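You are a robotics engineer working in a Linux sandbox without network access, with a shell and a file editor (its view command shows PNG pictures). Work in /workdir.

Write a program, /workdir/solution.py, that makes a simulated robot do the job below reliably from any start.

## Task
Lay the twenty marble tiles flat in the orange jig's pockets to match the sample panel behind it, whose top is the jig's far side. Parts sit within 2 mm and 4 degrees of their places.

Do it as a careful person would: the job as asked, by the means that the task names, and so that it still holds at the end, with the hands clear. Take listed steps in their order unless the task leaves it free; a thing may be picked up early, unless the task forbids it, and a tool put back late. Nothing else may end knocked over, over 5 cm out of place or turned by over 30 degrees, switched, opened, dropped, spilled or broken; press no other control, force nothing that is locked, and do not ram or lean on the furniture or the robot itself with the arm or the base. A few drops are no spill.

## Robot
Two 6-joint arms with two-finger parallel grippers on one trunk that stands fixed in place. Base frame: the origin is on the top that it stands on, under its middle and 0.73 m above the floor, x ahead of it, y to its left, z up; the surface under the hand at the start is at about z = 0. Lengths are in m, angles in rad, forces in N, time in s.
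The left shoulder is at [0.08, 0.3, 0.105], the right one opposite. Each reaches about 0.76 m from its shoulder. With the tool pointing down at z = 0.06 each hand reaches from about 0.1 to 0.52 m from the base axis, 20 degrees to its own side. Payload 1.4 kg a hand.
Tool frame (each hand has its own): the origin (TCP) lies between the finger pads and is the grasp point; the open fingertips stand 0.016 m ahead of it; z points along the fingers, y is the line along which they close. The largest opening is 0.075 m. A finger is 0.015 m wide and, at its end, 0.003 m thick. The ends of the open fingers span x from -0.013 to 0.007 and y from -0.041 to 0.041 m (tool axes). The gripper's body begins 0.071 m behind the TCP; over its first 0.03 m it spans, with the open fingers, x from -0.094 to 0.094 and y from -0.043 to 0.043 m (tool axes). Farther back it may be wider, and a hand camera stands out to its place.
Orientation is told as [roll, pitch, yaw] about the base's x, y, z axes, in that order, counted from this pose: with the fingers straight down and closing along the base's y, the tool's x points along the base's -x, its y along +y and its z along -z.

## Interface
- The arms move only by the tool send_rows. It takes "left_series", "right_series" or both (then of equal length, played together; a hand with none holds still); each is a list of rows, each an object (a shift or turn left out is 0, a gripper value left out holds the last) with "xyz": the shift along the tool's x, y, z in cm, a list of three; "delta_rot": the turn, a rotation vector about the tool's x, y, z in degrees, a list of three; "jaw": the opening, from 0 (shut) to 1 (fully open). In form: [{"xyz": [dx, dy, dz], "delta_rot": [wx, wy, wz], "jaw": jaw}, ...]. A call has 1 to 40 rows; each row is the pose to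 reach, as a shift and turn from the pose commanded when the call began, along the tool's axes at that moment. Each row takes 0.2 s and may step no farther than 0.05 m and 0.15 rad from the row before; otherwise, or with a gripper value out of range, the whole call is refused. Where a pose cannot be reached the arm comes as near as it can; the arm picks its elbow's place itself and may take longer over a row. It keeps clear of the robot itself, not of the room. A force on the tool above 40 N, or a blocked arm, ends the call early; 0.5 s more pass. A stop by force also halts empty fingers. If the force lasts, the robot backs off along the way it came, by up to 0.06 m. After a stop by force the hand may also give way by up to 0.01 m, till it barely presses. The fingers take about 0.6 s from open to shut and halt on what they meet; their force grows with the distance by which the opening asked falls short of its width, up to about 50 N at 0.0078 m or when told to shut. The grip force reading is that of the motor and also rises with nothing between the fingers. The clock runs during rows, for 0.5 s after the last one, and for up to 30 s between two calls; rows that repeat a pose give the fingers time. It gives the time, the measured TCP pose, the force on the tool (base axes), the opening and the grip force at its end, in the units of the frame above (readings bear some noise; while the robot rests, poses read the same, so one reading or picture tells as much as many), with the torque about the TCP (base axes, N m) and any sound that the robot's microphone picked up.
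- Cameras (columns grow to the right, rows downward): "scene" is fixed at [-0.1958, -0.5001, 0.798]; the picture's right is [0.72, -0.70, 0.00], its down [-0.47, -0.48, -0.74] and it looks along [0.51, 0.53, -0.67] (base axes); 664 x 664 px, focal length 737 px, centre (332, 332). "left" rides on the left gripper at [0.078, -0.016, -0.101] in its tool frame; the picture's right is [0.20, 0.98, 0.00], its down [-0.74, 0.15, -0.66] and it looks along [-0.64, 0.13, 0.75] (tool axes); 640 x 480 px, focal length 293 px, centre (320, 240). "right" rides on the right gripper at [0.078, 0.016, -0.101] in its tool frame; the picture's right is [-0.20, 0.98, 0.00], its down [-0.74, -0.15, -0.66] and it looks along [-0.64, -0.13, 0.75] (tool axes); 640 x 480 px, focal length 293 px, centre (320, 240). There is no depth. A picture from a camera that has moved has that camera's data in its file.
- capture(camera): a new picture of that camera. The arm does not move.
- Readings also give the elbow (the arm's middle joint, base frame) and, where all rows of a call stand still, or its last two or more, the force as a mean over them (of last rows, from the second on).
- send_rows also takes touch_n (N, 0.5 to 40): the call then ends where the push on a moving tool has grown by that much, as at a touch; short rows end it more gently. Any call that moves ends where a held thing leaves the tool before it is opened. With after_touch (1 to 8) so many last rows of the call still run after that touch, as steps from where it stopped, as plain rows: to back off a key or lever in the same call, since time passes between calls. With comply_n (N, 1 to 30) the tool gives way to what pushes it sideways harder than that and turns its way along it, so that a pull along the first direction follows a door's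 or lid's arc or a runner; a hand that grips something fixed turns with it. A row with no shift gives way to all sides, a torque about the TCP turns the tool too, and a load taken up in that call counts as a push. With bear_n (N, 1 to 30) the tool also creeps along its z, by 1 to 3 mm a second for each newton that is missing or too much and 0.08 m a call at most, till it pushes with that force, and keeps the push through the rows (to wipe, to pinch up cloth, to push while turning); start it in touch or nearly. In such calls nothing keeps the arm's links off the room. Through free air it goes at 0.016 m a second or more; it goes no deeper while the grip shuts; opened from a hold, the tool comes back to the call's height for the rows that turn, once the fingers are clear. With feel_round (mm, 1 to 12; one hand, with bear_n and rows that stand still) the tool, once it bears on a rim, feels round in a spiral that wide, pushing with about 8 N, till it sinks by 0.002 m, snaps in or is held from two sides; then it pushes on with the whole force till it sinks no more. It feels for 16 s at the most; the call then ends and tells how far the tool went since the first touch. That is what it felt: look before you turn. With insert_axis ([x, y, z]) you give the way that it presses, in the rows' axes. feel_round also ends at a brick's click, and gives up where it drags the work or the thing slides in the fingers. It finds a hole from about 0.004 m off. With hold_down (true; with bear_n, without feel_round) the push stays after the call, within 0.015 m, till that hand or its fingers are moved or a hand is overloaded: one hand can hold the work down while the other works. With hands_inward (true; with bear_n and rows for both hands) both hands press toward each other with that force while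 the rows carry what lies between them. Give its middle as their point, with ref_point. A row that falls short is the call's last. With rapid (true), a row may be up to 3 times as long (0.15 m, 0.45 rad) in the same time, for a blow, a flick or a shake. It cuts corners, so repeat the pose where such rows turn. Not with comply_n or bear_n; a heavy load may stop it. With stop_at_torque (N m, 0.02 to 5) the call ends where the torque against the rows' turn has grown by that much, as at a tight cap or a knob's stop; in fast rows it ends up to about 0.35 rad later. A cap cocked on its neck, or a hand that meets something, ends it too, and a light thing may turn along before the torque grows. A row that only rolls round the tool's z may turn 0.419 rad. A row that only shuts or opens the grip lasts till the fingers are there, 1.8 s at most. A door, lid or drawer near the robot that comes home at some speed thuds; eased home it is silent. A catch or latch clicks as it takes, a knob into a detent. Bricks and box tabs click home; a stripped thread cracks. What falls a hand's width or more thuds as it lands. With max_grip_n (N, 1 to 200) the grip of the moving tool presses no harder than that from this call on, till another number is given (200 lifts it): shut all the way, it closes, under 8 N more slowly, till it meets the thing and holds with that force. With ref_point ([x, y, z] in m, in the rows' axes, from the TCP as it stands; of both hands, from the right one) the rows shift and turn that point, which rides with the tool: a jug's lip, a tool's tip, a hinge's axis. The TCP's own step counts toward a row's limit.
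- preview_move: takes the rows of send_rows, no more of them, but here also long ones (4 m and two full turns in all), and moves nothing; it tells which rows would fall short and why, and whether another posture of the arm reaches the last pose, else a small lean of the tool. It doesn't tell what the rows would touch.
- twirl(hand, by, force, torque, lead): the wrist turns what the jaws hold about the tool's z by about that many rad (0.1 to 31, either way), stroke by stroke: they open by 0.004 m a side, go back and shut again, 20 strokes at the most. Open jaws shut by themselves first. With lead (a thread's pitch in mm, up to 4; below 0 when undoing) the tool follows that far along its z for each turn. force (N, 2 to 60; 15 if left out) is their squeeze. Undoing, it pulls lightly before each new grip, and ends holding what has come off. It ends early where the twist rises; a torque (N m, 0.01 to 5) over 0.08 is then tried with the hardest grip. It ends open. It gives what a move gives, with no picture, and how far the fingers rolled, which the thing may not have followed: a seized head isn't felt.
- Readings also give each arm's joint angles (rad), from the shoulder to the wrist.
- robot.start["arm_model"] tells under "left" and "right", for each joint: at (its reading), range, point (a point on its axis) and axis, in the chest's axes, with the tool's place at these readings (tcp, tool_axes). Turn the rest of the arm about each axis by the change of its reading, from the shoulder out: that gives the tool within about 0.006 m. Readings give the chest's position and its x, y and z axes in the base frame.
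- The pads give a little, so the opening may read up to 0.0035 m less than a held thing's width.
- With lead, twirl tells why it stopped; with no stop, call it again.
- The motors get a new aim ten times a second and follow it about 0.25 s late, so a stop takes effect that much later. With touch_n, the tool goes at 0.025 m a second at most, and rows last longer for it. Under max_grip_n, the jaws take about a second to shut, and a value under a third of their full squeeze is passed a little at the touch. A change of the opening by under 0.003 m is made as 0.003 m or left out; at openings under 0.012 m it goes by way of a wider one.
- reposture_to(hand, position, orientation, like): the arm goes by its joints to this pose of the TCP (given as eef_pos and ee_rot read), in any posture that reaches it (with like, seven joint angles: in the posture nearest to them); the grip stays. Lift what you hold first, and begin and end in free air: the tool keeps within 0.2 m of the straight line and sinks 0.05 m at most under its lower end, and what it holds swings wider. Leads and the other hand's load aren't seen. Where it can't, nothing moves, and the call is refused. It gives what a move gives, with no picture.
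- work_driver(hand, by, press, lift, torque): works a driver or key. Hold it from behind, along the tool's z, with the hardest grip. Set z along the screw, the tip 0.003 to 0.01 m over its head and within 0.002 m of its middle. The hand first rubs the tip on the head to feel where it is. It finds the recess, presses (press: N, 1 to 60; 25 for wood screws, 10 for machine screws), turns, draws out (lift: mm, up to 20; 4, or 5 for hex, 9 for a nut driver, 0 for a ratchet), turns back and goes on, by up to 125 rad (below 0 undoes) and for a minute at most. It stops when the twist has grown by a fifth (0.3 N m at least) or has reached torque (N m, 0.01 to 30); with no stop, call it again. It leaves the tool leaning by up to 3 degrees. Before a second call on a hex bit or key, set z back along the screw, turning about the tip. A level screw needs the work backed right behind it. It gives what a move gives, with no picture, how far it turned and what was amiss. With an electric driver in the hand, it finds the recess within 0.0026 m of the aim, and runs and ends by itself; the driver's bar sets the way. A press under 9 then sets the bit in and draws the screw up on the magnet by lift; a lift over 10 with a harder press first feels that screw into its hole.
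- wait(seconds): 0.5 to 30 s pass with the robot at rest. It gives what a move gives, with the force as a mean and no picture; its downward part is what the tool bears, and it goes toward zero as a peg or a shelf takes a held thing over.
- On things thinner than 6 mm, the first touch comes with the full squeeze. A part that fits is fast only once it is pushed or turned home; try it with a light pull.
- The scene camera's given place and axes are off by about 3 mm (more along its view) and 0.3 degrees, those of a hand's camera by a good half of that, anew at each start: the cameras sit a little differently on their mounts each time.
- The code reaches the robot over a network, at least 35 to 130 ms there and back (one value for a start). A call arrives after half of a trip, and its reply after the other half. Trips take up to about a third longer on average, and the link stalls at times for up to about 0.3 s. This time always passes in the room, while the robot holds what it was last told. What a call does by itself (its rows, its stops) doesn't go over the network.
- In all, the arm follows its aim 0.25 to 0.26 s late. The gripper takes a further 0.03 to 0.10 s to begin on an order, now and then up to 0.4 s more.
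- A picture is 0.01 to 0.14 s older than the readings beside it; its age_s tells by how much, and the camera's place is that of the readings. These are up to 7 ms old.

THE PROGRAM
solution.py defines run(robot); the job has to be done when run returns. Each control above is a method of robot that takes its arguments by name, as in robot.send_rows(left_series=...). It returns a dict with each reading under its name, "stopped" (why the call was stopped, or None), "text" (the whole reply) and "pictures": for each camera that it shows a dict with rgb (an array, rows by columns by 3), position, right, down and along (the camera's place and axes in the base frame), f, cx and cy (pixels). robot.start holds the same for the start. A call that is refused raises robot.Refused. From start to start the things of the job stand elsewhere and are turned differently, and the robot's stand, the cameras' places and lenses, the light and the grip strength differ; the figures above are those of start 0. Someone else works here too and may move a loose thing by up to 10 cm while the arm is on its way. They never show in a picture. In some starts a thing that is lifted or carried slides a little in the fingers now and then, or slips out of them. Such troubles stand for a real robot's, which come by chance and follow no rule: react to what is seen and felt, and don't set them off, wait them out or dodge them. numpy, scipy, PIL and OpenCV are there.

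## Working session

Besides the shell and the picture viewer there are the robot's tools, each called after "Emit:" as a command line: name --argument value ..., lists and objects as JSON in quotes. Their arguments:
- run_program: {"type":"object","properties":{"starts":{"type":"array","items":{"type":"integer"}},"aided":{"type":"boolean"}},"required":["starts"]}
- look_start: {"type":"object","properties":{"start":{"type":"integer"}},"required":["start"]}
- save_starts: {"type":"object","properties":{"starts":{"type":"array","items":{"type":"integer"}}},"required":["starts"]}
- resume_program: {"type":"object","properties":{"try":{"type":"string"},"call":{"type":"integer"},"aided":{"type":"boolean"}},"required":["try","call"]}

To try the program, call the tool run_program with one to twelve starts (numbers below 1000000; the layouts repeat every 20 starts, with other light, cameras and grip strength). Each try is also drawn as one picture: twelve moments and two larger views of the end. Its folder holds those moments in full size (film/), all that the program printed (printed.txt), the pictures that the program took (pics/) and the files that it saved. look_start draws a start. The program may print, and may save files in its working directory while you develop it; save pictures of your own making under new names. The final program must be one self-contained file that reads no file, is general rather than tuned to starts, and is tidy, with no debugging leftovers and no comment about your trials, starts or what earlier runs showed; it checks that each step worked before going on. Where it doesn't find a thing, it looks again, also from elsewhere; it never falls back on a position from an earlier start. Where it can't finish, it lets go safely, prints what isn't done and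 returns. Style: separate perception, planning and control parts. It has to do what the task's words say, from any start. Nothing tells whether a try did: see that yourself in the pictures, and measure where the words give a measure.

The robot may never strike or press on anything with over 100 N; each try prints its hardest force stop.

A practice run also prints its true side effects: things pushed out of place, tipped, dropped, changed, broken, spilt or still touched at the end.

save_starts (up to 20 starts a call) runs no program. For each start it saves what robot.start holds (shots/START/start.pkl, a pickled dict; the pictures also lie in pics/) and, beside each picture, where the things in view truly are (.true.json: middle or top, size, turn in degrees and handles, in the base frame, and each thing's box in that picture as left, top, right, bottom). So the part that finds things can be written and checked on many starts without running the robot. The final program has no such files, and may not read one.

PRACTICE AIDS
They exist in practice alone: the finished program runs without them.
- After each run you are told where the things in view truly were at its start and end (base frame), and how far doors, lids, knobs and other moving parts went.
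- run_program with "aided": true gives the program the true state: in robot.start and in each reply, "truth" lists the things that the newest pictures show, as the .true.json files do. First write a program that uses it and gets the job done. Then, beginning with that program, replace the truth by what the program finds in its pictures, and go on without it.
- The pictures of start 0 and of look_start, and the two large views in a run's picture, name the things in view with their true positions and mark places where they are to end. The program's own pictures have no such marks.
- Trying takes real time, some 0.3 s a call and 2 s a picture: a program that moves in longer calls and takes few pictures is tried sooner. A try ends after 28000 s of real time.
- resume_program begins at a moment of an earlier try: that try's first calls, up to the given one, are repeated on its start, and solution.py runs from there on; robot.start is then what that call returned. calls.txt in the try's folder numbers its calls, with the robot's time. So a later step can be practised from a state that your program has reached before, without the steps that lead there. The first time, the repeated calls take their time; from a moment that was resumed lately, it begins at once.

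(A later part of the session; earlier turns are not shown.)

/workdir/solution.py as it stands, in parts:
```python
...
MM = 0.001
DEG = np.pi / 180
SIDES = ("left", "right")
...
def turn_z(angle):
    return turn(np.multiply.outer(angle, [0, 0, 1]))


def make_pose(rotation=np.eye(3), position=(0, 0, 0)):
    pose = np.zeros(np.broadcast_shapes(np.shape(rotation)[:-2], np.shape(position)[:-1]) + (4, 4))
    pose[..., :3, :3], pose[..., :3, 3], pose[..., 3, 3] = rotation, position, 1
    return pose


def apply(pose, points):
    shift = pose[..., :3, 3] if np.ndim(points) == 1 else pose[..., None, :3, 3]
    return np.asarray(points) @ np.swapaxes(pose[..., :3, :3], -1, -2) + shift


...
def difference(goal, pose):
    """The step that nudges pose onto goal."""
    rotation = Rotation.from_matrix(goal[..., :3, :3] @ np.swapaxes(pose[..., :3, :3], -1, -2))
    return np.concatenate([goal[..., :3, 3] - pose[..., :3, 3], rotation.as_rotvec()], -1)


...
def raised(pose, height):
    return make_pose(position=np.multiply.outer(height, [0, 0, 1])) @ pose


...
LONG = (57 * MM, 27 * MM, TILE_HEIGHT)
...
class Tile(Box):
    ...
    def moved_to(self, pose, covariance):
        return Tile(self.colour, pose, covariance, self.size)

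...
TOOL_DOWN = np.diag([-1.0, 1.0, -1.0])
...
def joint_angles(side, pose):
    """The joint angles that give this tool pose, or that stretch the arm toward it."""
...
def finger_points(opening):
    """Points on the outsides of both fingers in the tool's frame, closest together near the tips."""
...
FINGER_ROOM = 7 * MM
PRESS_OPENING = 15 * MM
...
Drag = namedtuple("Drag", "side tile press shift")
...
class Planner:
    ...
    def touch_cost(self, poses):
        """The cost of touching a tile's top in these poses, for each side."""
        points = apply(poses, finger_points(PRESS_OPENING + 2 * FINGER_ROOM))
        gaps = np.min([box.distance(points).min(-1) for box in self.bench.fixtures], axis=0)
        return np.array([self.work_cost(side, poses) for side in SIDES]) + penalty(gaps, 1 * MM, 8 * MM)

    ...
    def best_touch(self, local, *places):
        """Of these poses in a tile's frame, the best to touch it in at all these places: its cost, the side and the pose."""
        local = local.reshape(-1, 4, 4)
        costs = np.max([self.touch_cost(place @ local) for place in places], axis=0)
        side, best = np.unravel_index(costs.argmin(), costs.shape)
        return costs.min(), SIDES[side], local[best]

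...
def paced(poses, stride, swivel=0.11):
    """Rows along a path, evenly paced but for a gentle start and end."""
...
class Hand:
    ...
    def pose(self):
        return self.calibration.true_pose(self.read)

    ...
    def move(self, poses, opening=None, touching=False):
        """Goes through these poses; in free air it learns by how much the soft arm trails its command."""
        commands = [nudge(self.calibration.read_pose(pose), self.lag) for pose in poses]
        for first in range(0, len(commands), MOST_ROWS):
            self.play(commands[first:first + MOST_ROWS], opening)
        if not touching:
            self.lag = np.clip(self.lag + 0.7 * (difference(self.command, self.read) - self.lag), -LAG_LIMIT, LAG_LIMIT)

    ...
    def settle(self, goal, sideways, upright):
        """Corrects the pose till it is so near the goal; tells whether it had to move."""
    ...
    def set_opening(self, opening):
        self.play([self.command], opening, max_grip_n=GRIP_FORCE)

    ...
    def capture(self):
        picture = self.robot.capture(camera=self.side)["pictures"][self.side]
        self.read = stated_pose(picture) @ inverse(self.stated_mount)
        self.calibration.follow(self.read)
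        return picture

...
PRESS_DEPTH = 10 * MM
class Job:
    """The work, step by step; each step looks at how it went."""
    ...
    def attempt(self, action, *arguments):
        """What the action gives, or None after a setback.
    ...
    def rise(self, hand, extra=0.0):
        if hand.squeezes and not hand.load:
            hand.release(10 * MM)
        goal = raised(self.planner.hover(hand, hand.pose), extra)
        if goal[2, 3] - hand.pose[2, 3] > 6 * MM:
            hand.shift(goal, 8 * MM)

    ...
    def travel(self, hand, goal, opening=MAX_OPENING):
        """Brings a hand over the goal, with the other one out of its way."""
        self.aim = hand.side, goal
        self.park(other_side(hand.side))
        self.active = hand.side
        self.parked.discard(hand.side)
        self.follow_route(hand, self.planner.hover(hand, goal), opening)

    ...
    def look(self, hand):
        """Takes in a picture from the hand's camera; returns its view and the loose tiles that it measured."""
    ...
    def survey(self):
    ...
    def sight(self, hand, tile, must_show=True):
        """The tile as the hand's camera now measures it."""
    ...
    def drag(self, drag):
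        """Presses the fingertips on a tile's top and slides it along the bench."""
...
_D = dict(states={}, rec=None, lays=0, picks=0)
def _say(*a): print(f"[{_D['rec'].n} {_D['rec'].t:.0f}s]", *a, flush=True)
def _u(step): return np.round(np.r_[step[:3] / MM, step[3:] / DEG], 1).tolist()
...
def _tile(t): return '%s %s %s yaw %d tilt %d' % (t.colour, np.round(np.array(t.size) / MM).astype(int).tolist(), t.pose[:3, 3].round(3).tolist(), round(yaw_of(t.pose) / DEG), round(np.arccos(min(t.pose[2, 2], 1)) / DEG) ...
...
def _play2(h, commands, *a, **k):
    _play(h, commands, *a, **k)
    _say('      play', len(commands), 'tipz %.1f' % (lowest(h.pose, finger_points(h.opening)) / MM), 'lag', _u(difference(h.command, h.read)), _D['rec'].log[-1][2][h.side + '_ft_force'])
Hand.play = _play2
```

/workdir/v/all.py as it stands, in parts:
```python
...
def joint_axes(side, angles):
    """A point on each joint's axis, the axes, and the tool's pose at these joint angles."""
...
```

```bash
cd /workdir && cat > v/dragtest.py <<'EOF'

_presses = presses
_T = dict(lo=0, hi=99, depth=10)
def presses(tile):
    p = _presses(tile); t = np.arccos(np.clip(-p[:, 2, 2], -1, 1)) / DEG
    return p[(t > _T['lo']) & (t < _T['hi'])]
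def _tip(h):
    p = apply(h.pose, finger_points(h.opening)); w = np.exp(-p[:, 2] / MM); return np.r_[(w @ p / w.sum())[:2], p[:, 2].min()]
def _report(j, h, tile, what):
    f = _D['rec'].log[-1][2]
    h.capture()
    tr = [t for t in _D['rec'].truth if 'marble' in t['name'] and tile.colour in t['name']]
    tr = min(tr, key=lambda t: np.linalg.norm(np.array(t['centre'][:2]) - tile.xy)) if tr else None
    _say('     ', what, 'tip', ((_tip(h) - [*tile.xy, 0]) / MM).round(1), 'lag', _u(difference(h.command, h.read)), f.get(h.side + '_ft_force'), f.get(h.side + '_torque'), tr and (tr['centre'], tr['yaw'], tr['tilt']))
def _drag(self, drag):
    hand = self.hands[drag.side]
    self.travel(hand, drag.tile.pose @ drag.press, PRESS_OPENING + 2 * FINGER_ROOM)
    tile = self.sight(hand, drag.tile, must_show=False)
    hand.set_opening(PRESS_OPENING)
    hand.settle(raised(tile.pose @ drag.press, 5 * MM), 2 * MM, 2 * MM)
    _report(self, hand, tile, 'over')
    for d in np.arange(0, _T['depth'] + 1, 5):
        pressed = raised(tile.pose @ drag.press, -d * MM)
        hand.move([pressed, pressed], touching=True); _report(self, hand, tile, 'press %d' % d)
    slide = make_pose(position=np.linspace(0, drag.shift, 13))
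    for k in range(1, 13, 3):
        hand.move(slide[k:k + 3] @ pressed, touching=True); _report(self, hand, tile, 'slide %d' % k)
    self.bench.loose[self.bench.loose.index(tile)] = tile.moved_to(slide[-1] @ tile.pose, None)
    self.rise(hand, 10 * MM)
    hand.set_opening(PRESS_OPENING + 2 * FINGER_ROOM)
    self.look(hand)
Job.drag = _drag
def _work(j):
    j.survey(); pl = j.planner
    def near(xy): return min(j.bench.loose, key=lambda t: np.linalg.norm(t.xy - xy))
    for xy, shift, lo, hi, depth in [((0.6, -0.125), (-0.06, 0, 0), 47, 52, 10), ((0.58, -0.125), (0.06, 0, 0), 42, 47, 20), ((0.6, -0.125), (-0.06, 0, 0), 47, 52, 25)]:
        _T.update(lo=lo, hi=hi, depth=depth); t = near(np.array(xy)); shift = np.array(shift, float)
        cost, side, press = pl.best_touch(presses(t), t.pose, make_pose(position=shift) @ t.pose)
        _say('TEST', _tile(t), shift, lo, hi, cost, side, (joint_angles(side, t.pose @ press)).round(2))
        if np.isfinite(cost):
            j.attempt(j.drag, Drag(side, t, press, shift))
Job.work = _work
Job.undone = lambda j: []
EOF
cat parts/[a-z]_*.py v/dragtest.py > solution.py; python -c "import solution"
```

```text
(no output)
```

Emit:
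run_program --starts '[6]' --aided true

```text
start 6: the program ran to its end; ended at 125 s after 95 calls; force stops 0; side effects: none; picture: runs/019_start6/film.png
truly, at the start (base frame, m): white marble tile middle [0.216, -0.086, 0.008], turned -62.0 degrees; white marble tile middle [0.364, -0.219, 0.008], turned -90.0 degrees; green marble tile middle [0.311, 0.315, 0.008], turned -98.0 degrees; green marble tile middle [0.308, -0.224, 0.008], turned -91.0 degrees; red marble square middle [0.679, 0.236, 0.008], turned -167.0 degrees; white marble tile middle [0.218, 0.18, 0.008], turned -115.0 degrees; yellow marble square middle [0.6, -0.125, 0.008], turned 164.0 degrees; green marble tile middle [0.369, 0.337, 0.008], turned -83.0 degrees; white marble tile middle [0.108, -0.167, 0.008], turned 132.0 degrees; green marble tile middle [0.192, 0.3, 0.008], turned -76.0 degrees; green marble tile middle [0.366, 0.262, 0.008], turned -85.0 degrees; green marble tile middle [0.363, -0.125, 0.008], turned -92.0 degrees; white marble tile middle [0.3, -0.122, 0.008], turned -112.0 degrees; white marble tile middle [0.514, -0.193, 0.008], turned -77.0 degrees; yellow marble square middle [0.495, 0.334, 0.008], turned 0.0 degrees; green marble tile middle [0.29, 0.221, 0.008], turned -93.0 degrees
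truly, at the end (base frame, m): white marble tile middle [0.364, -0.219, 0.008], turned -90.0 degrees; green marble tile middle [0.311, 0.315, 0.008], turned -98.0 degrees; green marble tile middle [0.308, -0.224, 0.008], turned -91.0 degrees; white marble tile middle [0.218, 0.18, 0.008], turned -115.0 degrees; yellow marble square middle [0.585, -0.126, 0.008], turned 157.0 degrees; green marble tile middle [0.369, 0.337, 0.008], turned -83.0 degrees; green marble tile middle [0.192, 0.3, 0.008], turned -76.0 degrees; green marble tile middle [0.366, 0.262, 0.008], turned -85.0 degrees; green marble tile middle [0.363, -0.125, 0.008], turned -92.0 degrees; white marble tile middle [0.3, -0.122, 0.008], turned -112.0 degrees; white marble tile middle [0.514, -0.193, 0.008], turned -77.0 degrees; yellow marble square middle [0.495, 0.334, 0.008], turned 0.0 degrees; green marble tile middle [0.29, 0.221, 0.008], turned -93.0 degrees; red marble square middle [0.489, 0.092, 0.008], turned -88.0 degrees; white marble tile middle [0.45, -0.134, 0.008], turned -74.0 degrees; green marble tile middle [0.519, 0.209, 0.008], turned -53.0 degrees
de 7 tip [44.   0.4  0.6] lag [0.5, -2.0, -9.4, -0.5, 0.4, -0.0] [-3.9, -0.9, 1.8] [-0.01, 0.03, -0.01] ([0.587, -0.127, 0.008], 157.0, 0)
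[62 88s]       slide 10 tip [58.4  1.3  0.7] lag [1.0, -2.5, -9.5, -0.6, 0.5, -0.1] [-4.9, -1.9, 1.7] [-0.01, -0.02, -0.01] ([0.587, -0.127, 0.008], 157.0, 0)
[65 92s]    look inn [0.8, -0.1, -3.7, -0.2, -0.7, -0.2] jig 0/0.00 meas 1 loose 18 
[65 92s] TEST yellow [27, 27, 15] [0.588, -0.125, 0.008] yaw 67 tilt 0 [-0.06  0.    0.  ] 47 52 8.66076746903662 right [ 0.45  0.61  1.67  0.02 -0.25  0.83]
[67 96s]    look inn [0.5, -0.6, 2.2, -0.1, 0.4, 0.1] jig 0/0.00 meas 1 loose 18 
[71 101s]       over tip [-1.1 -1.  20. ] lag [0.6, -0.0, -2.7, -0.0, 0.4, -0.1] [0.5, 1.2, 0.2] [0.0, -0.01, -0.06] ([0.587, -0.127, 0.008], 157.0, 0)
[73 102s]       press 0 tip [-0.3 -0.6 15. ] lag [-0.3, 0.5, -3.2, -0.0, 0.3, 0.0] [-0.4, 0.1, -0.2] [-0.02, -0.01, -0.07] ([0.587, -0.127, 0.008], 157.0, 0)
[75 103s]       press 5 tip [ 2.   0.6 14.5] lag [-2.4, -0.5, -7.6, -0.4, 1.0, 0.0] [-0.5, -0.4, 0.9] [0.01, 0.0, 0.03] ([0.587, -0.126, 0.008], 157.0, 0)
[77 104s]       press 10 tip [ 4.7  2.1 14.5] lag [-4.8, -1.8, -12.6, -0.7, 1.8, 0.1] [-0.2, 1.2, 1.0] [0.02, -0.02, -0.02] ([0.588, -0.126, 0.008], 157.0, 0)
[79 105s]       press 15 tip [ 7.4  3.1 14.2] lag [-7.3, -2.5, -17.2, -1.0, 2.7, 0.2] [0.0, 1.5, 1.4] [-0.01, 0.01, 0.02] ([0.588, -0.126, 0.008], 157.0, 0)
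[81 106s]       press 20 tip [ 9.2  3.6 13.8] lag [-8.8, -3.0, -21.7, -1.3, 3.4, 0.2] [0.3, 0.7, 2.2] [0.01, 0.04, -0.01] ([0.588, -0.126, 0.008], 157.0, 0)
[83 107s]       press 25 tip [11.9  4.3 13.6] lag [-11.2, -3.7, -26.4, -1.6, 4.2, 0.4] [-0.6, -0.3, 2.7] [0.0, 0.01, 0.0] ([0.588, -0.126, 0.008], 157.0, 0)
[85 108s]       slide 1 tip [ 2.9  4.1 13.4] lag [-16.7, -3.8, -26.2, -1.8, 5.4, 0.4] [1.9, 0.3, 2.8] [0.05, -0.08, 0.02] ([0.586, -0.126, 0.008], 157.0, 0)
[87 110s]       slide 4 tip [-11.7   4.2  13.4] lag [-17.2, -3.9, -26.1, -1.6, 5.5, 0.4] [2.5, 0.7, 1.9] [-0.01, -0.13, 0.0] ([0.585, -0.126, 0.008], 157.0, 1)
[89 112s]       slide 7 tip [-33.7   1.2  -0.9] lag [-10.3, -1.5, -11.2, -1.0, 2.6, 0.2] [1.7, -0.6, 0.6] [0.0, -0.08, 0.0] ([0.585, -0.126, 0.008], 157.0, 0)
[91 113s]       slide 10 tip [-49.3   1.6  -1.3] lag [-9.7, -2.4, -10.9, -1.2, 2.5, 0.0] [3.0, -0.3, 0.2] [0.01, -0.01, 0.02] ([0.585, -0.126, 0.008], 157.0, 0)
[94 117s]    look inn [-0.8, -0.4, 1.6, -0.0, 0.1, -0.0] jig 0/0.00 meas 1 loose 18 
All twenty tiles lie in their pockets.
[95 125s] END cpu 14
```

```bash
cd /workdir && sed -n '/SURVEYED/,$p' runs/019_start6/printed.txt | grep -v "Not done" | cut -c1-220
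```

```text
[15 34s] SURVEYED [0.35 0.05] -0.03 wwwwrggggyggggywwwwr 18
[15 34s] TEST yellow [27, 27, 15] [0.603, -0.124, 0.008] yaw 73 tilt 0 [-0.06  0.    0.  ] 47 52 8.657877744864876 right [ 0.32  0.58  1.81 -0.08 -0.28 -1.81]
[18 53s]    look inn [0.0, 1.1, 3.7, 0.1, 0.4, 0.2] jig 0/0.00 meas 1 loose 18 
[21 57s]       over tip [ 0.5  0.  21.9] lag [-0.5, -0.7, -4.9, -0.4, 0.3, 0.1] [-0.1, -0.3, -0.1] [-0.03, -0.01, -0.03] ([0.6, -0.125, 0.008], 164.0, 0)
[23 58s]       press 0 tip [ 0.3  0.7 14.7] lag [-1.0, -0.1, -3.7, -0.2, 0.2, -0.0] [-1.0, 1.4, 0.4] [-0.01, 0.03, 0.02] ([0.6, -0.125, 0.008], 164.0, 0)
[25 59s]       press 5 tip [ 2.8  1.4 14.6] lag [-3.3, -0.9, -8.5, -0.5, 1.0, -0.0] [0.7, -0.2, 0.2] [-0.02, 0.02, -0.04] ([0.601, -0.125, 0.008], 164.0, 0)
[27 60s]       press 10 tip [ 5.   1.8 14.2] lag [-5.1, -1.7, -13.1, -0.8, 1.8, -0.0] [0.3, -0.5, 1.0] [0.05, -0.02, 0.02] ([0.601, -0.125, 0.008], 164.0, 0)
[29 61s]       slide 1 tip [-5.5  0.7 14.4] lag [-9.2, -1.3, -13.2, -1.0, 2.5, 0.0] [1.4, 0.3, 1.2] [0.01, -0.04, 0.0] ([0.599, -0.126, 0.008], 163.0, 0)
[31 62s]       slide 4 tip [-19.9   0.4  14.1] lag [-9.8, -0.9, -12.9, -1.0, 2.6, 0.1] [1.7, -0.6, 0.6] [-0.02, -0.03, 0.0] ([0.588, -0.127, 0.008], 155.0, 0)
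[33 64s]       slide 7 tip [-42.1  -0.    0.8] lag [-3.1, -0.7, 0.1, -0.2, 0.4, -0.3] [2.4, 0.0, -0.2] [0.01, 0.02, -0.02] ([0.588, -0.127, 0.008], 155.0, 0)
[35 65s]       slide 10 tip [-59.1  -1.1  -0.6] lag [-1.4, 0.5, 1.5, 0.1, -0.1, -0.2] [2.3, 0.1, -1.0] [-0.01, 0.06, -0.01] ([0.588, -0.127, 0.008], 155.0, 0)
[38 69s]    look inn [1.4, 1.0, -1.0, -0.5, 0.3, -0.4] jig 0/0.00 meas 2 loose 18 
[38 69s] TEST yellow [27, 27, 15] [0.586, -0.125, 0.008] yaw 65 tilt 0 [0.06 0.   0.  ] 42 47 7.330881234396562 right [ 0.28  0.62  1.55  0.18  0.06 -0.47]
[40 73s]    look inn [0.0, -0.8, 1.6, 0.5, 0.3, 0.4] jig 0/0.00 meas 1 loose 18 
[44 78s]       over tip [-0.3  1.1 19.5] lag [-0.5, -1.2, -3.3, -0.2, 0.1, -0.1] [-0.3, -0.1, 0.4] [0.0, 0.04, 0.0] ([0.588, -0.127, 0.008], 155.0, 0)
[46 79s]       press 0 tip [-0.6  0.1 14.5] lag [0.2, -2.2, -3.3, -0.1, 0.1, -0.3] [-2.8, -0.4, 0.8] [0.01, 0.01, 0.01] ([0.588, -0.127, 0.008], 155.0, 0)
[48 80s]       press 5 tip [ 2.6  1.  14.8] lag [-3.1, -1.9, -8.5, -0.4, 1.0, -0.2] [-0.3, -0.4, 0.8] [0.03, -0.01, -0.02] ([0.588, -0.127, 0.008], 155.0, 0)
[50 81s]       press 10 tip [ 6.4  1.9 14.6] lag [-6.7, -2.6, -13.2, -0.7, 2.0, -0.2] [0.7, 0.3, 1.6] [-0.01, 0.02, 0.02] ([0.588, -0.127, 0.008], 155.0, 0)
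[52 82s]       press 15 tip [ 9.4  2.6 14. ] lag [-9.4, -3.4, -17.5, -0.9, 2.8, -0.2] [-1.0, 0.0, 2.3] [-0.02, -0.06, -0.01] ([0.588, -0.127, 0.008], 155.0, 0)
[54 83s]       press 20 tip [12.4  3.5 13.8] lag [-12.1, -4.1, -22.3, -1.2, 3.8, -0.1] [1.0, 0.0, 2.1] [-0.01, 0.0, -0.01] ([0.588, -0.127, 0.008], 155.0, 0)
[56 84s]       slide 1 tip [21.9  2.2  5.3] lag [-6.7, -3.7, -13.9, -0.8, 2.6, 0.1] [-1.0, 0.0, 0.4] [-0.02, -0.02, 0.02] ([0.587, -0.127, 0.008], 157.0, 0)
[58 86s]       slide 4 tip [29.1  0.6  0.4] lag [0.5, -2.2, -9.1, -0.4, 0.8, 0.1] [-2.9, -0.5, 2.4] [-0.01, -0.03, -0.04] ([0.587, -0.127, 0.008], 157.0, 0)
[60 87s]       slide 7 tip [44.   0.4  0.6] lag [0.5, -2.0, -9.4, -0.5, 0.4, -0.0] [-3.9, -0.9, 1.8] [-0.01, 0.03, -0.01] ([0.587, -0.127, 0.008], 157.0, 0)
[62 88s]       slide 10 tip [58.4  1.3  0.7] lag [1.0, -2.5, -9.5, -0.6, 0.5, -0.1] [-4.9, -1.9, 1.7] [-0.01, -0.02, -0.01] ([0.587, -0.127, 0.008], 157.0, 0)
[65 92s]    look inn [0.8, -0.1, -3.7, -0.2, -0.7, -0.2] jig 0/0.00 meas 1 loose 18 
[65 92s] TEST yellow [27, 27, 15] [0.588, -0.125, 0.008] yaw 67 tilt 0 [-0.06  0.    0.  ] 47 52 8.66076746903662 right [ 0.45  0.61  1.67  0.02 -0.25  0.83]
[67 96s]    look inn [0.5, -0.6, 2.2, -0.1, 0.4, 0.1] jig 0/0.00 meas 1 loose 18 
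[71 101s]       over tip [-1.1 -1.  20. ] lag [0.6, -0.0, -2.7, -0.0, 0.4, -0.1] [0.5, 1.2, 0.2] [0.0, -0.01, -0.06] ([0.587, -0.127, 0.008], 157.0, 0)
[73 102s]       press 0 tip [-0.3 -0.6 15. ] lag [-0.3, 0.5, -3.2, -0.0, 0.3, 0.0] [-0.4, 0.1, -0.2] [-0.02, -0.01, -0.07] ([0.587, -0.127, 0.008], 157.0, 0)
[75 103s]       press 5 tip [ 2.   0.6 14.5] lag [-2.4, -0.5, -7.6, -0.4, 1.0, 0.0] [-0.5, -0.4, 0.9] [0.01, 0.0, 0.03] ([0.587, -0.126, 0.008], 157.0, 0)
[77 104s]       press 10 tip [ 4.7  2.1 14.5] lag [-4.8, -1.8, -12.6, -0.7, 1.8, 0.1] [-0.2, 1.2, 1.0] [0.02, -0.02, -0.02] ([0.588, -0.126, 0.008], 157.0, 0)
[79 105s]       press 15 tip [ 7.4  3.1 14.2] lag [-7.3, -2.5, -17.2, -1.0, 2.7, 0.2] [0.0, 1.5, 1.4] [-0.01, 0.01, 0.02] ([0.588, -0.126, 0.008], 157.0, 0)
[81 106s]       press 20 tip [ 9.2  3.6 13.8] lag [-8.8, -3.0, -21.7, -1.3, 3.4, 0.2] [0.3, 0.7, 2.2] [0.01, 0.04, -0.01] ([0.588, -0.126, 0.008], 157.0, 0)
[83 107s]       press 25 tip [11.9  4.3 13.6] lag [-11.2, -3.7, -26.4, -1.6, 4.2, 0.4] [-0.6, -0.3, 2.7] [0.0, 0.01, 0.0] ([0.588, -0.126, 0.008], 157.0, 0)
[85 108s]       slide 1 tip [ 2.9  4.1 13.4] lag [-16.7, -3.8, -26.2, -1.8, 5.4, 0.4] [1.9, 0.3, 2.8] [0.05, -0.08, 0.02] ([0.586, -0.126, 0.008], 157.0, 0)
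[87 110s]       slide 4 tip [-11.7   4.2  13.4] lag [-17.2, -3.9, -26.1, -1.6, 5.5, 0.4] [2.5, 0.7, 1.9] [-0.01, -0.13, 0.0] ([0.585, -0.126, 0.008], 157.0, 1)
[89 112s]       slide 7 tip [-33.7   1.2  -0.9] lag [-10.3, -1.5, -11.2, -1.0, 2.6, 0.2] [1.7, -0.6, 0.6] [0.0, -0.08, 0.0] ([0.585, -0.126, 0.008], 157.0, 0)
[91 113s]       slide 10 tip [-49.3   1.6  -1.3] lag [-9.7, -2.4, -10.9, -1.2, 2.5, 0.0] [3.0, -0.3, 0.2] [0.01, -0.01, 0.02] ([0.585, -0.126, 0.008], 157.0, 0)
[94 117s]    look inn [-0.8, -0.4, 1.6, -0.0, 0.1, -0.0] jig 0/0.00 meas 1 loose 18 
All twenty tiles lie in their pockets.
[95 125s] END cpu 14
```

```bash
cd /workdir && cat > t48.py <<'EOF'
from dev import *
for name,side,q in [('1 fail +x','left',[-0.36,0.36,2.,0.21,0.7,1.83]),('2 OK','left',[0.14,1.02,1.,1.13,-1.05,-0.02]),('3 OK','left',[0.39,0.51,1.81,0.32,-0.86,0.1]),
 ('4 fail','right',[0.33,0.6,1.69,0.01,-0.28,-1.3]),('5 fail +x','right',[0.26,0.67,1.46,0.23,0.16,-0.36]),('6 OK','right',[0.33,0.87,0.99,0.76,0.11,0.71]),
 ('7 ? +x','right',[0.51,0.37,1.94,0.81,0.87,0.49]),('8 fail 12mm','left',[-1.21,0.67,1.37,0.73,0.6,0.44]),('9 fail','left',[-0.74,0.91,1.38,-0.19,-0.07,1.53]),
 ('a 12mm','right',[0.32,0.58,1.81,-0.08,-0.28,-1.81]),('b fail +x','right',[0.28,0.62,1.55,0.18,0.06,-0.47]),('c fail','right',[0.45,0.61,1.67,0.02,-0.25,0.83])]:
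    R=joint_axes(side,np.array(q))[2][:3,:3]
    print(name,'down in tool',R.T@[0,0,-1],'world x in tool',R.T@[1,0,0])
EOF
python t48.py; grep -h -A6 "DRAG" runs/0{09,1[0-7]}_*/printed.txt | grep "DRAG\|PICK\|SETB" | cut -c1-150
```

```text
1 fail +x down in tool [0.39 0.66 0.64] world x in tool [ 0.26 -0.75  0.61]
2 OK down in tool [0.01 0.87 0.5 ] world x in tool [-0.99 -0.06  0.12]
3 OK down in tool [0.41 0.71 0.57] world x in tool [-0.82  0.01  0.58]
4 fail down in tool [ 0.38 -0.67  0.64] world x in tool [-0.28  0.58  0.77]
5 fail +x down in tool [ 0.62 -0.35  0.7 ] world x in tool [-0.77 -0.1   0.63]
6 OK down in tool [0.44 0.25 0.86] world x in tool [-0.38 -0.82  0.43]
7 ? +x down in tool [ 0.38 -0.66  0.64] world x in tool [-0.61 -0.7  -0.36]
8 fail 12mm down in tool [ 0.55 -0.32  0.77] world x in tool [-0.6   0.49  0.63]
9 fail down in tool [-0.    0.86  0.5 ] world x in tool [-0.73 -0.34  0.59]
a 12mm down in tool [ 0.01 -0.76  0.65] world x in tool [0.05 0.65 0.76]
b fail +x down in tool [ 0.62 -0.36  0.7 ] world x in tool [-0.75  0.02  0.67]
c fail down in tool [0.38 0.66 0.65] world x in tool [-0.22 -0.62  0.76]
[689 1217s] DRAG left white [57, 27, 15] [0.242, 0.118, 0.008] yaw 91 tilt 0 [-0.06  0.    0.  ] tilt 0
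  _wrap(Job, 'drag', lambda j, d: _say('DRAG', d.side, _tile(d.tile), d.shift, 'tilt', round(np.arccos(-d.press[2, 2]) / DEG)))
    _wrap(Job, 'drag', lambda j, d: _say('DRAG', d.side, _tile(d.tile), d.shift, 'tilt', round(np.arccos(-d.press[2, 2]) / DEG)))
    _wrap(Job, 'drag', lambda j, d: _say('DRAG', d.side, _tile(d.tile), d.shift, 'tilt', round(np.arccos(-d.press[2, 2]) / DEG)))
[1286 2100s] DRAG right yellow [27, 27, 15] [0.592, -0.12, 0.008] yaw 73 tilt 0 [-0.05 -0.03  0.  ] tilt 30
[1289 2111s] SETBACK the right hand fell short
[1289 2111s] DRAG right yellow [27, 27, 15] [0.592, -0.12, 0.008] yaw 73 tilt 0 [-0.05 -0.03  0.  ] tilt 30
[1297 2126s] PICK right yellow [27, 27, 15] [0.553, -0.142, 0.007] yaw 77 tilt 0 w 27 tilt 20 rim True pocket 14
[1351 2214s] DRAG left red [27, 27, 15] [0.669, 0.241, 0.007] yaw 13 tilt 0 [-0.05  0.03  0.  ] tilt 40
[1360 2228s] PICK left red [27, 27, 15] [0.619, 0.272, 0.007] yaw 14 tilt 0 w 27 tilt 25 rim False pocket 4
[1395 2303s] DRAG left red [27, 27, 15] [0.654, 0.25, 0.008] yaw 98 tilt 0 [-0.06  0.    0.  ] tilt 35
[1403 2317s] PICK left red [27, 27, 15] [0.596, 0.248, 0.007] yaw 100 tilt 0 w 27 tilt 20 rim True pocket 4
[1406 2321s] DRAG left red [27, 27, 15] [0.646, 0.248, 0.007] yaw 7 tilt 0 [0.   0.06 0.  ] tilt 35
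[1415 2337s] PICK left red [27, 27, 15] [0.645, 0.254, 0.007] yaw 5 tilt 0 w 27 tilt 30 rim False pocket 4
[564 836s] DRAG left white [57, 27, 15] [0.145, 0.279, 0.008] yaw 114 tilt 0 [0.06 0.   0.  ] tilt 40
[572 854s] PICK left white [57, 27, 15] [0.189, 0.276, 0.008] yaw 117 tilt 0 w 27 tilt 0 rim True pocket 1
[535 873s] DRAG right yellow [27, 27, 15] [0.594, -0.146, 0.008] yaw 71 tilt 0 [-0.06  0.    0.  ] tilt 30
[545 896s] PICK right yellow [27, 27, 15] [0.534, -0.147, 0.007] yaw 71 tilt 0 w 27 tilt 15 rim True pocket 9
[587 983s] DRAG left red [27, 27, 15] [0.689, 0.213, 0.008] yaw 10 tilt 0 [-0.05  0.03  0.  ] tilt 40
[589 986s] SETBACK a red tile isn't where it was
```

```bash
cd /workdir && cat > v/dragtest.py <<'EOF'

def _tip(h):
    p = apply(h.pose, finger_points(h.opening)); w = np.exp(-p[:, 2] / MM); return np.r_[(w @ p / w.sum())[:2], p[:, 2].min()]
def _true(tile):
    tr = [t for t in _D['rec'].truth if 'marble' in t['name'] and tile.colour in t['name']]
    return np.array(min(tr, key=lambda t: np.linalg.norm(np.array(t['centre'][:2]) - tile.xy))['centre'][:2])
def _poses(tile, dx, dy):
    d = np.array([dx, dy, np.sqrt(1 - dx * dx - dy * dy)])
    R0 = Rotation.align_vectors([[0, 0, -1]], [d])[0].as_matrix() if d[2] < 1 else TOOL_DOWN
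    turned = make_pose(turn_z(np.arange(0, 360, 15) * DEG) @ R0)
    points = finger_points(PRESS_OPENING); heights = apply(turned, points)[..., 2]; weights = np.exp(-heights / MM)
    touching = weights @ points / weights.sum(1, keepdims=True)
    turned[:, :3, 3] = np.c_[-np.einsum("nij,nj->ni", turned[:, :2, :3], touching), tile.half[2] - heights.min(1)]
    return turned
def _one(j, xy, side, dx, dy):
    pl = j.planner; hand = j.hands[side]
    t = min([t for t in j.bench.loose if t.size == LONG], key=lambda t: np.linalg.norm(t.xy - xy))
    P = _poses(t, dx, dy); c = pl.touch_cost(t.pose @ P)[SIDES.index(side)] + 2 * np.linalg.norm(difference(t.pose @ P, hand.pose)[:, 3:], axis=1)
    if not np.isfinite(c.min()): return print('R', side, dx, dy, 'unreachable')
    press = P[c.argmin()]
    j.travel(hand, t.pose @ press, PRESS_OPENING + 2 * FINGER_ROOM)
    t = j.sight(hand, t, must_show=False); a = _true(t)
    u = t.pose[:3, 0] * (1 if (xy - t.xy) @ t.pose[:2, 0] > 0 else -1)
    goal = make_pose(position=-8 * MM * u) @ t.pose @ press
    hand.set_opening(PRESS_OPENING)
    hand.settle(raised(goal, 5 * MM), 2 * MM, 2 * MM)
    pressed, slide = raised(goal, -PRESS_DEPTH), make_pose(position=np.linspace(0, 0.028 * u, 8))
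    hand.move([*paced([hand.pose, pressed], 3 * MM), *slide @ pressed], touching=True)
    tip = _tip(hand); lag = _u(difference(hand.command, hand.read))
    j.rise(hand, 10 * MM); hand.set_opening(PRESS_OPENING + 2 * FINGER_ROOM); j.look(hand); b = _true(t)
    v = np.array([-u[1], u[0]])
    print('R', side, dx, dy, 'tile moved %.0f %.0f' % ((b - a) @ u[:2] / MM, (b - a) @ v / MM), 'tip %.0f %.0f z %.1f' % ((tip[:2] - t.xy) @ u[:2] / MM + 8, (tip[:2] - t.xy) @ v / MM, tip[2] / MM),
          'u in tool', (u @ goal[:3, :3]).round(1), 'u', u[:2].round(1), 'lag', lag[:3])
def _work(j):
    j.survey()
    for side, xy in (('left', (0.49, 0.22)), ('right', (0.45, -0.17))):
        for dx, dy in [(0, 0), (0, .12), (0, .3), (0, .55), (0, .8), (0, -.12), (0, -.3), (0, -.55), (0, -.8), (.3, 0), (.3, .3), (.4, .7), (.6, 0), (.6, .15), (.55, .35), (-.3, 0), (-.3, .3)]:
            j.attempt(_one, j, np.array(xy), side, dx, dy)
Job.work = _work
Job.undone = lambda j: []
EOF
cat parts/[a-z]_*.py v/dragtest.py > solution.py; python -c "import solution"
```

```text
(no output)
```

Emit:
run_program --starts '[6]' --aided true

```text
start 6: the program ran to its end; ended at 554 s after 307 calls; force stops 0; side effects: none; picture: runs/020_start6/film.png
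truly, at the start (base frame, m): white marble tile middle [0.216, -0.086, 0.008], turned -62.0 degrees; white marble tile middle [0.364, -0.219, 0.008], turned -90.0 degrees; green marble tile middle [0.311, 0.315, 0.008], turned -98.0 degrees; green marble tile middle [0.308, -0.224, 0.008], turned -91.0 degrees; red marble square middle [0.679, 0.236, 0.008], turned -167.0 degrees; white marble tile middle [0.218, 0.18, 0.008], turned -115.0 degrees; yellow marble square middle [0.6, -0.125, 0.008], turned 164.0 degrees; green marble tile middle [0.369, 0.337, 0.008], turned -83.0 degrees; white marble tile middle [0.108, -0.167, 0.008], turned 132.0 degrees; green marble tile middle [0.192, 0.3, 0.008], turned -76.0 degrees; green marble tile middle [0.366, 0.262, 0.008], turned -85.0 degrees; green marble tile middle [0.363, -0.125, 0.008], turned -92.0 degrees; white marble tile middle [0.3, -0.122, 0.008], turned -112.0 degrees; white marble tile middle [0.514, -0.193, 0.008], turned -77.0 degrees; yellow marble square middle [0.495, 0.334, 0.008], turned 0.0 degrees; green marble tile middle [0.29, 0.221, 0.008], turned -93.0 degrees
truly, at the end (base frame, m): white marble tile middle [0.364, -0.219, 0.008], turned -90.0 degrees; green marble tile middle [0.311, 0.315, 0.008], turned -98.0 degrees; green marble tile middle [0.308, -0.224, 0.008], turned -91.0 degrees; red marble square middle [0.679, 0.236, 0.008], turned -167.0 degrees; white marble tile middle [0.218, 0.18, 0.008], turned -115.0 degrees; yellow marble square middle [0.6, -0.125, 0.008], turned 164.0 degrees; green marble tile middle [0.369, 0.337, 0.008], turned -83.0 degrees; green marble tile middle [0.192, 0.3, 0.008], turned -76.0 degrees; green marble tile middle [0.366, 0.262,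 0.008], turned -85.0 degrees; green marble tile middle [0.363, -0.125, 0.008], turned -92.0 degrees; white marble tile middle [0.3, -0.122, 0.008], turned -112.0 degrees; white marble tile middle [0.521, -0.192, 0.008], turned -84.0 degrees; yellow marble square middle [0.495, 0.334, 0.008], turned 0.0 degrees; green marble tile middle [0.29, 0.221, 0.008], turned -93.0 degrees; red marble square middle [0.489, 0.092, 0.008], turned -88.0 degrees; white marble tile middle [0.488, -0.143, 0.008], turned -83.0 degrees
n [0.5, 0.2, 0.3, -0.0, 0.2, -0.0] jig 0/0.00 meas 1 loose 19 
R right 0 -0.8 tile moved 6 0 tip 19 2 z 13.4 u in tool [-0.7 -0.4 -0.6] u [ 0.3 -1. ] lag [0.3, -7.3, -9.8]
[240 437s]    look inn [-0.2, 0.3, -0.1, -0.1, -0.1, -0.0] jig 0/0.00 meas 3 loose 19 
[246 448s]    look inn [0.0, 0.3, 0.2, -0.1, 0.0, -0.0] jig 0/0.00 meas 3 loose 19 
R right 0.3 0 tile moved 10 -1 tip 17 -3 z 14.1 u in tool [ 0.5  0.9 -0.2] u [-0.3  1. ] lag [-5.8, 9.7, -11.4]
[248 450s]    look inn [0.2, -0.1, -0.4, 0.1, 0.0, -0.0] jig 0/0.00 meas 3 loose 19 
[255 462s]    look inn [-0.1, 0.1, 0.3, -0.0, -0.0, 0.0] jig 0/0.00 meas 3 loose 19 
R right 0.3 0.3 tile moved 10 3 tip 17 3 z 14.3 u in tool [-0.4 -0.8  0.4] u [ 0.3 -1. ] lag [0.2, -11.2, -10.6]
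[257 465s]    look inn [0.1, -0.2, 0.6, 0.2, 0.2, -0.0] jig 0/0.00 meas 2 loose 19 
[264 477s]    look inn [0.2, -0.1, -0.0, 0.1, 0.1, -0.0] jig 0/0.00 meas 2 loose 19 
R right 0.4 0.7 tile moved 4 -0 tip 21 -1 z 15.5 u in tool [ 0.1  0.6 -0.8] u [-0.3  1. ] lag [-2.3, 5.2, -10.3]
[266 480s]    look inn [-0.1, 0.1, 1.4, -0.2, 0.4, -0.0] jig 0/0.00 meas 2 loose 19 
[273 491s]    look inn [0.2, -0.1, 0.4, 0.0, 0.2, -0.0] jig 0/0.00 meas 2 loose 19 
R right 0.6 0 tile moved 11 -3 tip 19 -7 z 14.9 u in tool [ 0.4  0.9 -0.3] u [-0.3  1. ] lag [-9.3, 5.8, -12.3]
[275 493s]    look inn [-0.0, 0.0, 0.3, -0.0, 0.1, -0.0] jig 0/0.00 meas 2 loose 19 
[281 503s]    look inn [0.2, -0.1, 0.7, 0.1, 0.2, 0.0] jig 0/0.00 meas 1 loose 19 
R right 0.6 0.15 tile moved 14 6 tip 21 11 z 15.2 u in tool [-0.4 -0.8  0.4] u [ 0.3 -1. ] lag [-7.6, -9.6, -10.3]
[283 505s]    look inn [0.2, -0.0, 0.1, 0.0, 0.1, -0.0] jig 0/0.00 meas 1 loose 19 
[290 517s]    look inn [0.4, -0.2, -0.1, 0.0, 0.1, 0.0] jig 0/0.00 meas 2 loose 19 
R right 0.55 0.35 tile moved 16 5 tip 21 9 z 15.3 u in tool [-0.3 -0.8  0.5] u [ 0.3 -1. ] lag [-6.4, -8.7, -11.8]
[292 522s]    look inn [-0.1, -0.3, 1.5, 0.1, -0.2, 0.0] jig 0/0.00 meas 5 loose 19 
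[298 533s]    look inn [-0.0, -0.7, -0.1, -0.0, -0.0, -0.0] jig 12/1.00 meas 3 loose 19 
R right -0.3 0 tile moved 19 -3 tip 25 -5 z 14.2 u in tool [ 0.9 -0.3  0.3] u [-0.2  1. ] lag [-6.0, 2.2, -11.0]
[300 536s]    look inn [0.4, 1.8, -0.9, 0.1, -0.1, 0.0] jig 92/0.99 meas 5 loose 20 
[306 548s]    look inn [0.2, -1.0, 0.4, 0.0, -0.1, -0.1] jig 151/0.97 meas 5 loose 21 
R right -0.3 0.3 tile moved 1 -1 tip 25 -3 z 13.7 u in tool [ 0.8 -0.4  0.4] u [-0.1  1. ] lag [-3.4, 2.5, -8.9]
All twenty tiles lie in their pockets.
[307 554s] END cpu 60
```

```bash
cd /workdir && grep "^R \|Setback\|Error" runs/020_start6/printed.txt | cut -c1-220
```

```text
R left 0 0 tile moved 0 0 tip 15 0 z 14.3 u in tool [-0.9  0.5 -0. ] u [-0.6  0.8] lag [-10.1, 11.2, -11.5]
R left 0 0.12 tile moved 0 0 tip 14 -2 z 14.3 u in tool [-0.9  0.5 -0.1] u [-0.6  0.8] lag [-10.5, 10.9, -12.0]
R left 0 0.3 tile moved 0 0 tip 16 -4 z 13.8 u in tool [-0.9  0.5 -0.2] u [-0.6  0.8] lag [-11.1, 8.9, -11.9]
R left 0 0.55 tile moved 0 0 tip 17 -5 z 13.7 u in tool [-0.9  0.4 -0.3] u [-0.6  0.8] lag [-10.8, 5.8, -11.7]
R left 0 0.8 tile moved 0 0 tip 28 7 z 15.1 u in tool [ 0.9 -0.3  0.4] u [ 0.6 -0.8] lag [-6.3, -2.7, -12.2]
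R left 0 -0.12 tile moved 0 0 tip 24 3 z 15.4 u in tool [ 1.  -0.3 -0. ] u [ 0.6 -0.8] lag [1.1, -3.9, -8.5]
Setback: a green tile isn't where it was
R left 0 -0.55 tile moved 0 0 tip 16 -5 z 15.4 u in tool [ 0.9 -0.4 -0.3] u [-0.6  0.8] lag [-11.1, 6.9, -12.3]
R left 0 -0.8 tile moved 0 0 tip 17 -4 z 16.7 u in tool [ 0.7 -0.4 -0.6] u [-0.6  0.8] lag [-9.1, 6.4, -13.1]
R left 0.3 0 tile moved 0 0 tip 11 0 z 15.1 u in tool [ 0.8 -0.5 -0.3] u [-0.6  0.8] lag [-13.7, 11.6, -13.3]
R left 0.3 0.3 tile moved 0 0 tip 12 -2 z 14.9 u in tool [ 0.8  0.4 -0.4] u [-0.6  0.8] lag [-10.7, 9.6, -10.8]
R left 0.4 0.7 tile moved 0 0 tip 19 3 z 15.7 u in tool [ 0.7  0.2 -0.7] u [-0.6  0.8] lag [-3.7, 7.1, -11.9]
R left 0.6 0 tile moved 0 0 tip 12 -3 z 15.7 u in tool [ 0.8  0.3 -0.6] u [-0.6  0.8] lag [-12.6, 8.5, -12.0]
R left 0.6 0.15 tile moved 0 0 tip 13 -2 z 15.9 u in tool [ 0.8  0.2 -0.6] u [-0.6  0.8] lag [-10.9, 8.0, -11.4]
R left 0.55 0.35 tile moved 0 0 tip 14 -2 z 15.5 u in tool [ 0.7  0.2 -0.6] u [-0.6  0.8] lag [-9.8, 7.9, -11.5]
R left -0.3 0 tile moved 0 0 tip 19 -1 z 13.9 u in tool [ 0.7 -0.7  0.2] u [-0.6  0.8] lag [-8.8, 6.1, -10.5]
R left -0.3 0.3 tile moved 0 0 tip 30 5 z 14.1 u in tool [ 0.9 -0.2  0.4] u [ 0.6 -0.8] lag [-5.4, -2.2, -10.3]
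R right 0 0 tile moved 11 2 tip 18 0 z 14.2 u in tool [-1.  0.  0.] u [ 0.3 -1. ] lag [1.6, -9.4, -11.1]
R right 0 0.12 tile moved 2 -1 tip 19 2 z 13.3 u in tool [-1.   0.3 -0. ] u [ 0.3 -1. ] lag [1.5, -8.7, -10.7]
R right 0 0.3 tile moved 17 1 tip 20 1 z 14.6 u in tool [ 0.3 -0.9  0.3] u [ 0.3 -1. ] lag [0.4, -6.7, -11.7]
R right 0 0.55 tile moved 21 2 tip 25 3 z 14.5 u in tool [ 0.3 -0.8  0.5] u [ 0.3 -1. ] lag [-2.2, -3.6, -12.6]
R right 0 0.8 tile moved 9 0 tip 19 0 z 15.1 u in tool [-0.3  0.6 -0.8] u [-0.3  1. ] lag [-2.4, 7.6, -12.5]
R right 0 -0.12 tile moved 16 -1 tip 21 -1 z 13.4 u in tool [0.3 1.  0.1] u [-0.3  1. ] lag [-3.0, 6.5, -11.0]
R right 0 -0.3 tile moved 3 -1 tip 18 0 z 13.5 u in tool [-0.3 -0.9 -0.3] u [ 0.3 -1. ] lag [2.2, -7.6, -7.6]
R right 0 -0.55 tile moved 7 1 tip 18 2 z 13.4 u in tool [-0.5 -0.7 -0.5] u [ 0.3 -1. ] lag [1.3, -8.3, -9.9]
R right 0 -0.8 tile moved 6 0 tip 19 2 z 13.4 u in tool [-0.7 -0.4 -0.6] u [ 0.3 -1. ] lag [0.3, -7.3, -9.8]
R right 0.3 0 tile moved 10 -1 tip 17 -3 z 14.1 u in tool [ 0.5  0.9 -0.2] u [-0.3  1. ] lag [-5.8, 9.7, -11.4]
R right 0.3 0.3 tile moved 10 3 tip 17 3 z 14.3 u in tool [-0.4 -0.8  0.4] u [ 0.3 -1. ] lag [0.2, -11.2, -10.6]
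R right 0.4 0.7 tile moved 4 -0 tip 21 -1 z 15.5 u in tool [ 0.1  0.6 -0.8] u [-0.3  1. ] lag [-2.3, 5.2, -10.3]
R right 0.6 0 tile moved 11 -3 tip 19 -7 z 14.9 u in tool [ 0.4  0.9 -0.3] u [-0.3  1. ] lag [-9.3, 5.8, -12.3]
R right 0.6 0.15 tile moved 14 6 tip 21 11 z 15.2 u in tool [-0.4 -0.8  0.4] u [ 0.3 -1. ] lag [-7.6, -9.6, -10.3]
R right 0.55 0.35 tile moved 16 5 tip 21 9 z 15.3 u in tool [-0.3 -0.8  0.5] u [ 0.3 -1. ] lag [-6.4, -8.7, -11.8]
R right -0.3 0 tile moved 19 -3 tip 25 -5 z 14.2 u in tool [ 0.9 -0.3  0.3] u [-0.2  1. ] lag [-6.0, 2.2, -11.0]
R right -0.3 0.3 tile moved 1 -1 tip 25 -3 z 13.7 u in tool [ 0.8 -0.4  0.4] u [-0.1  1. ] lag [-3.4, 2.5, -8.9]
```

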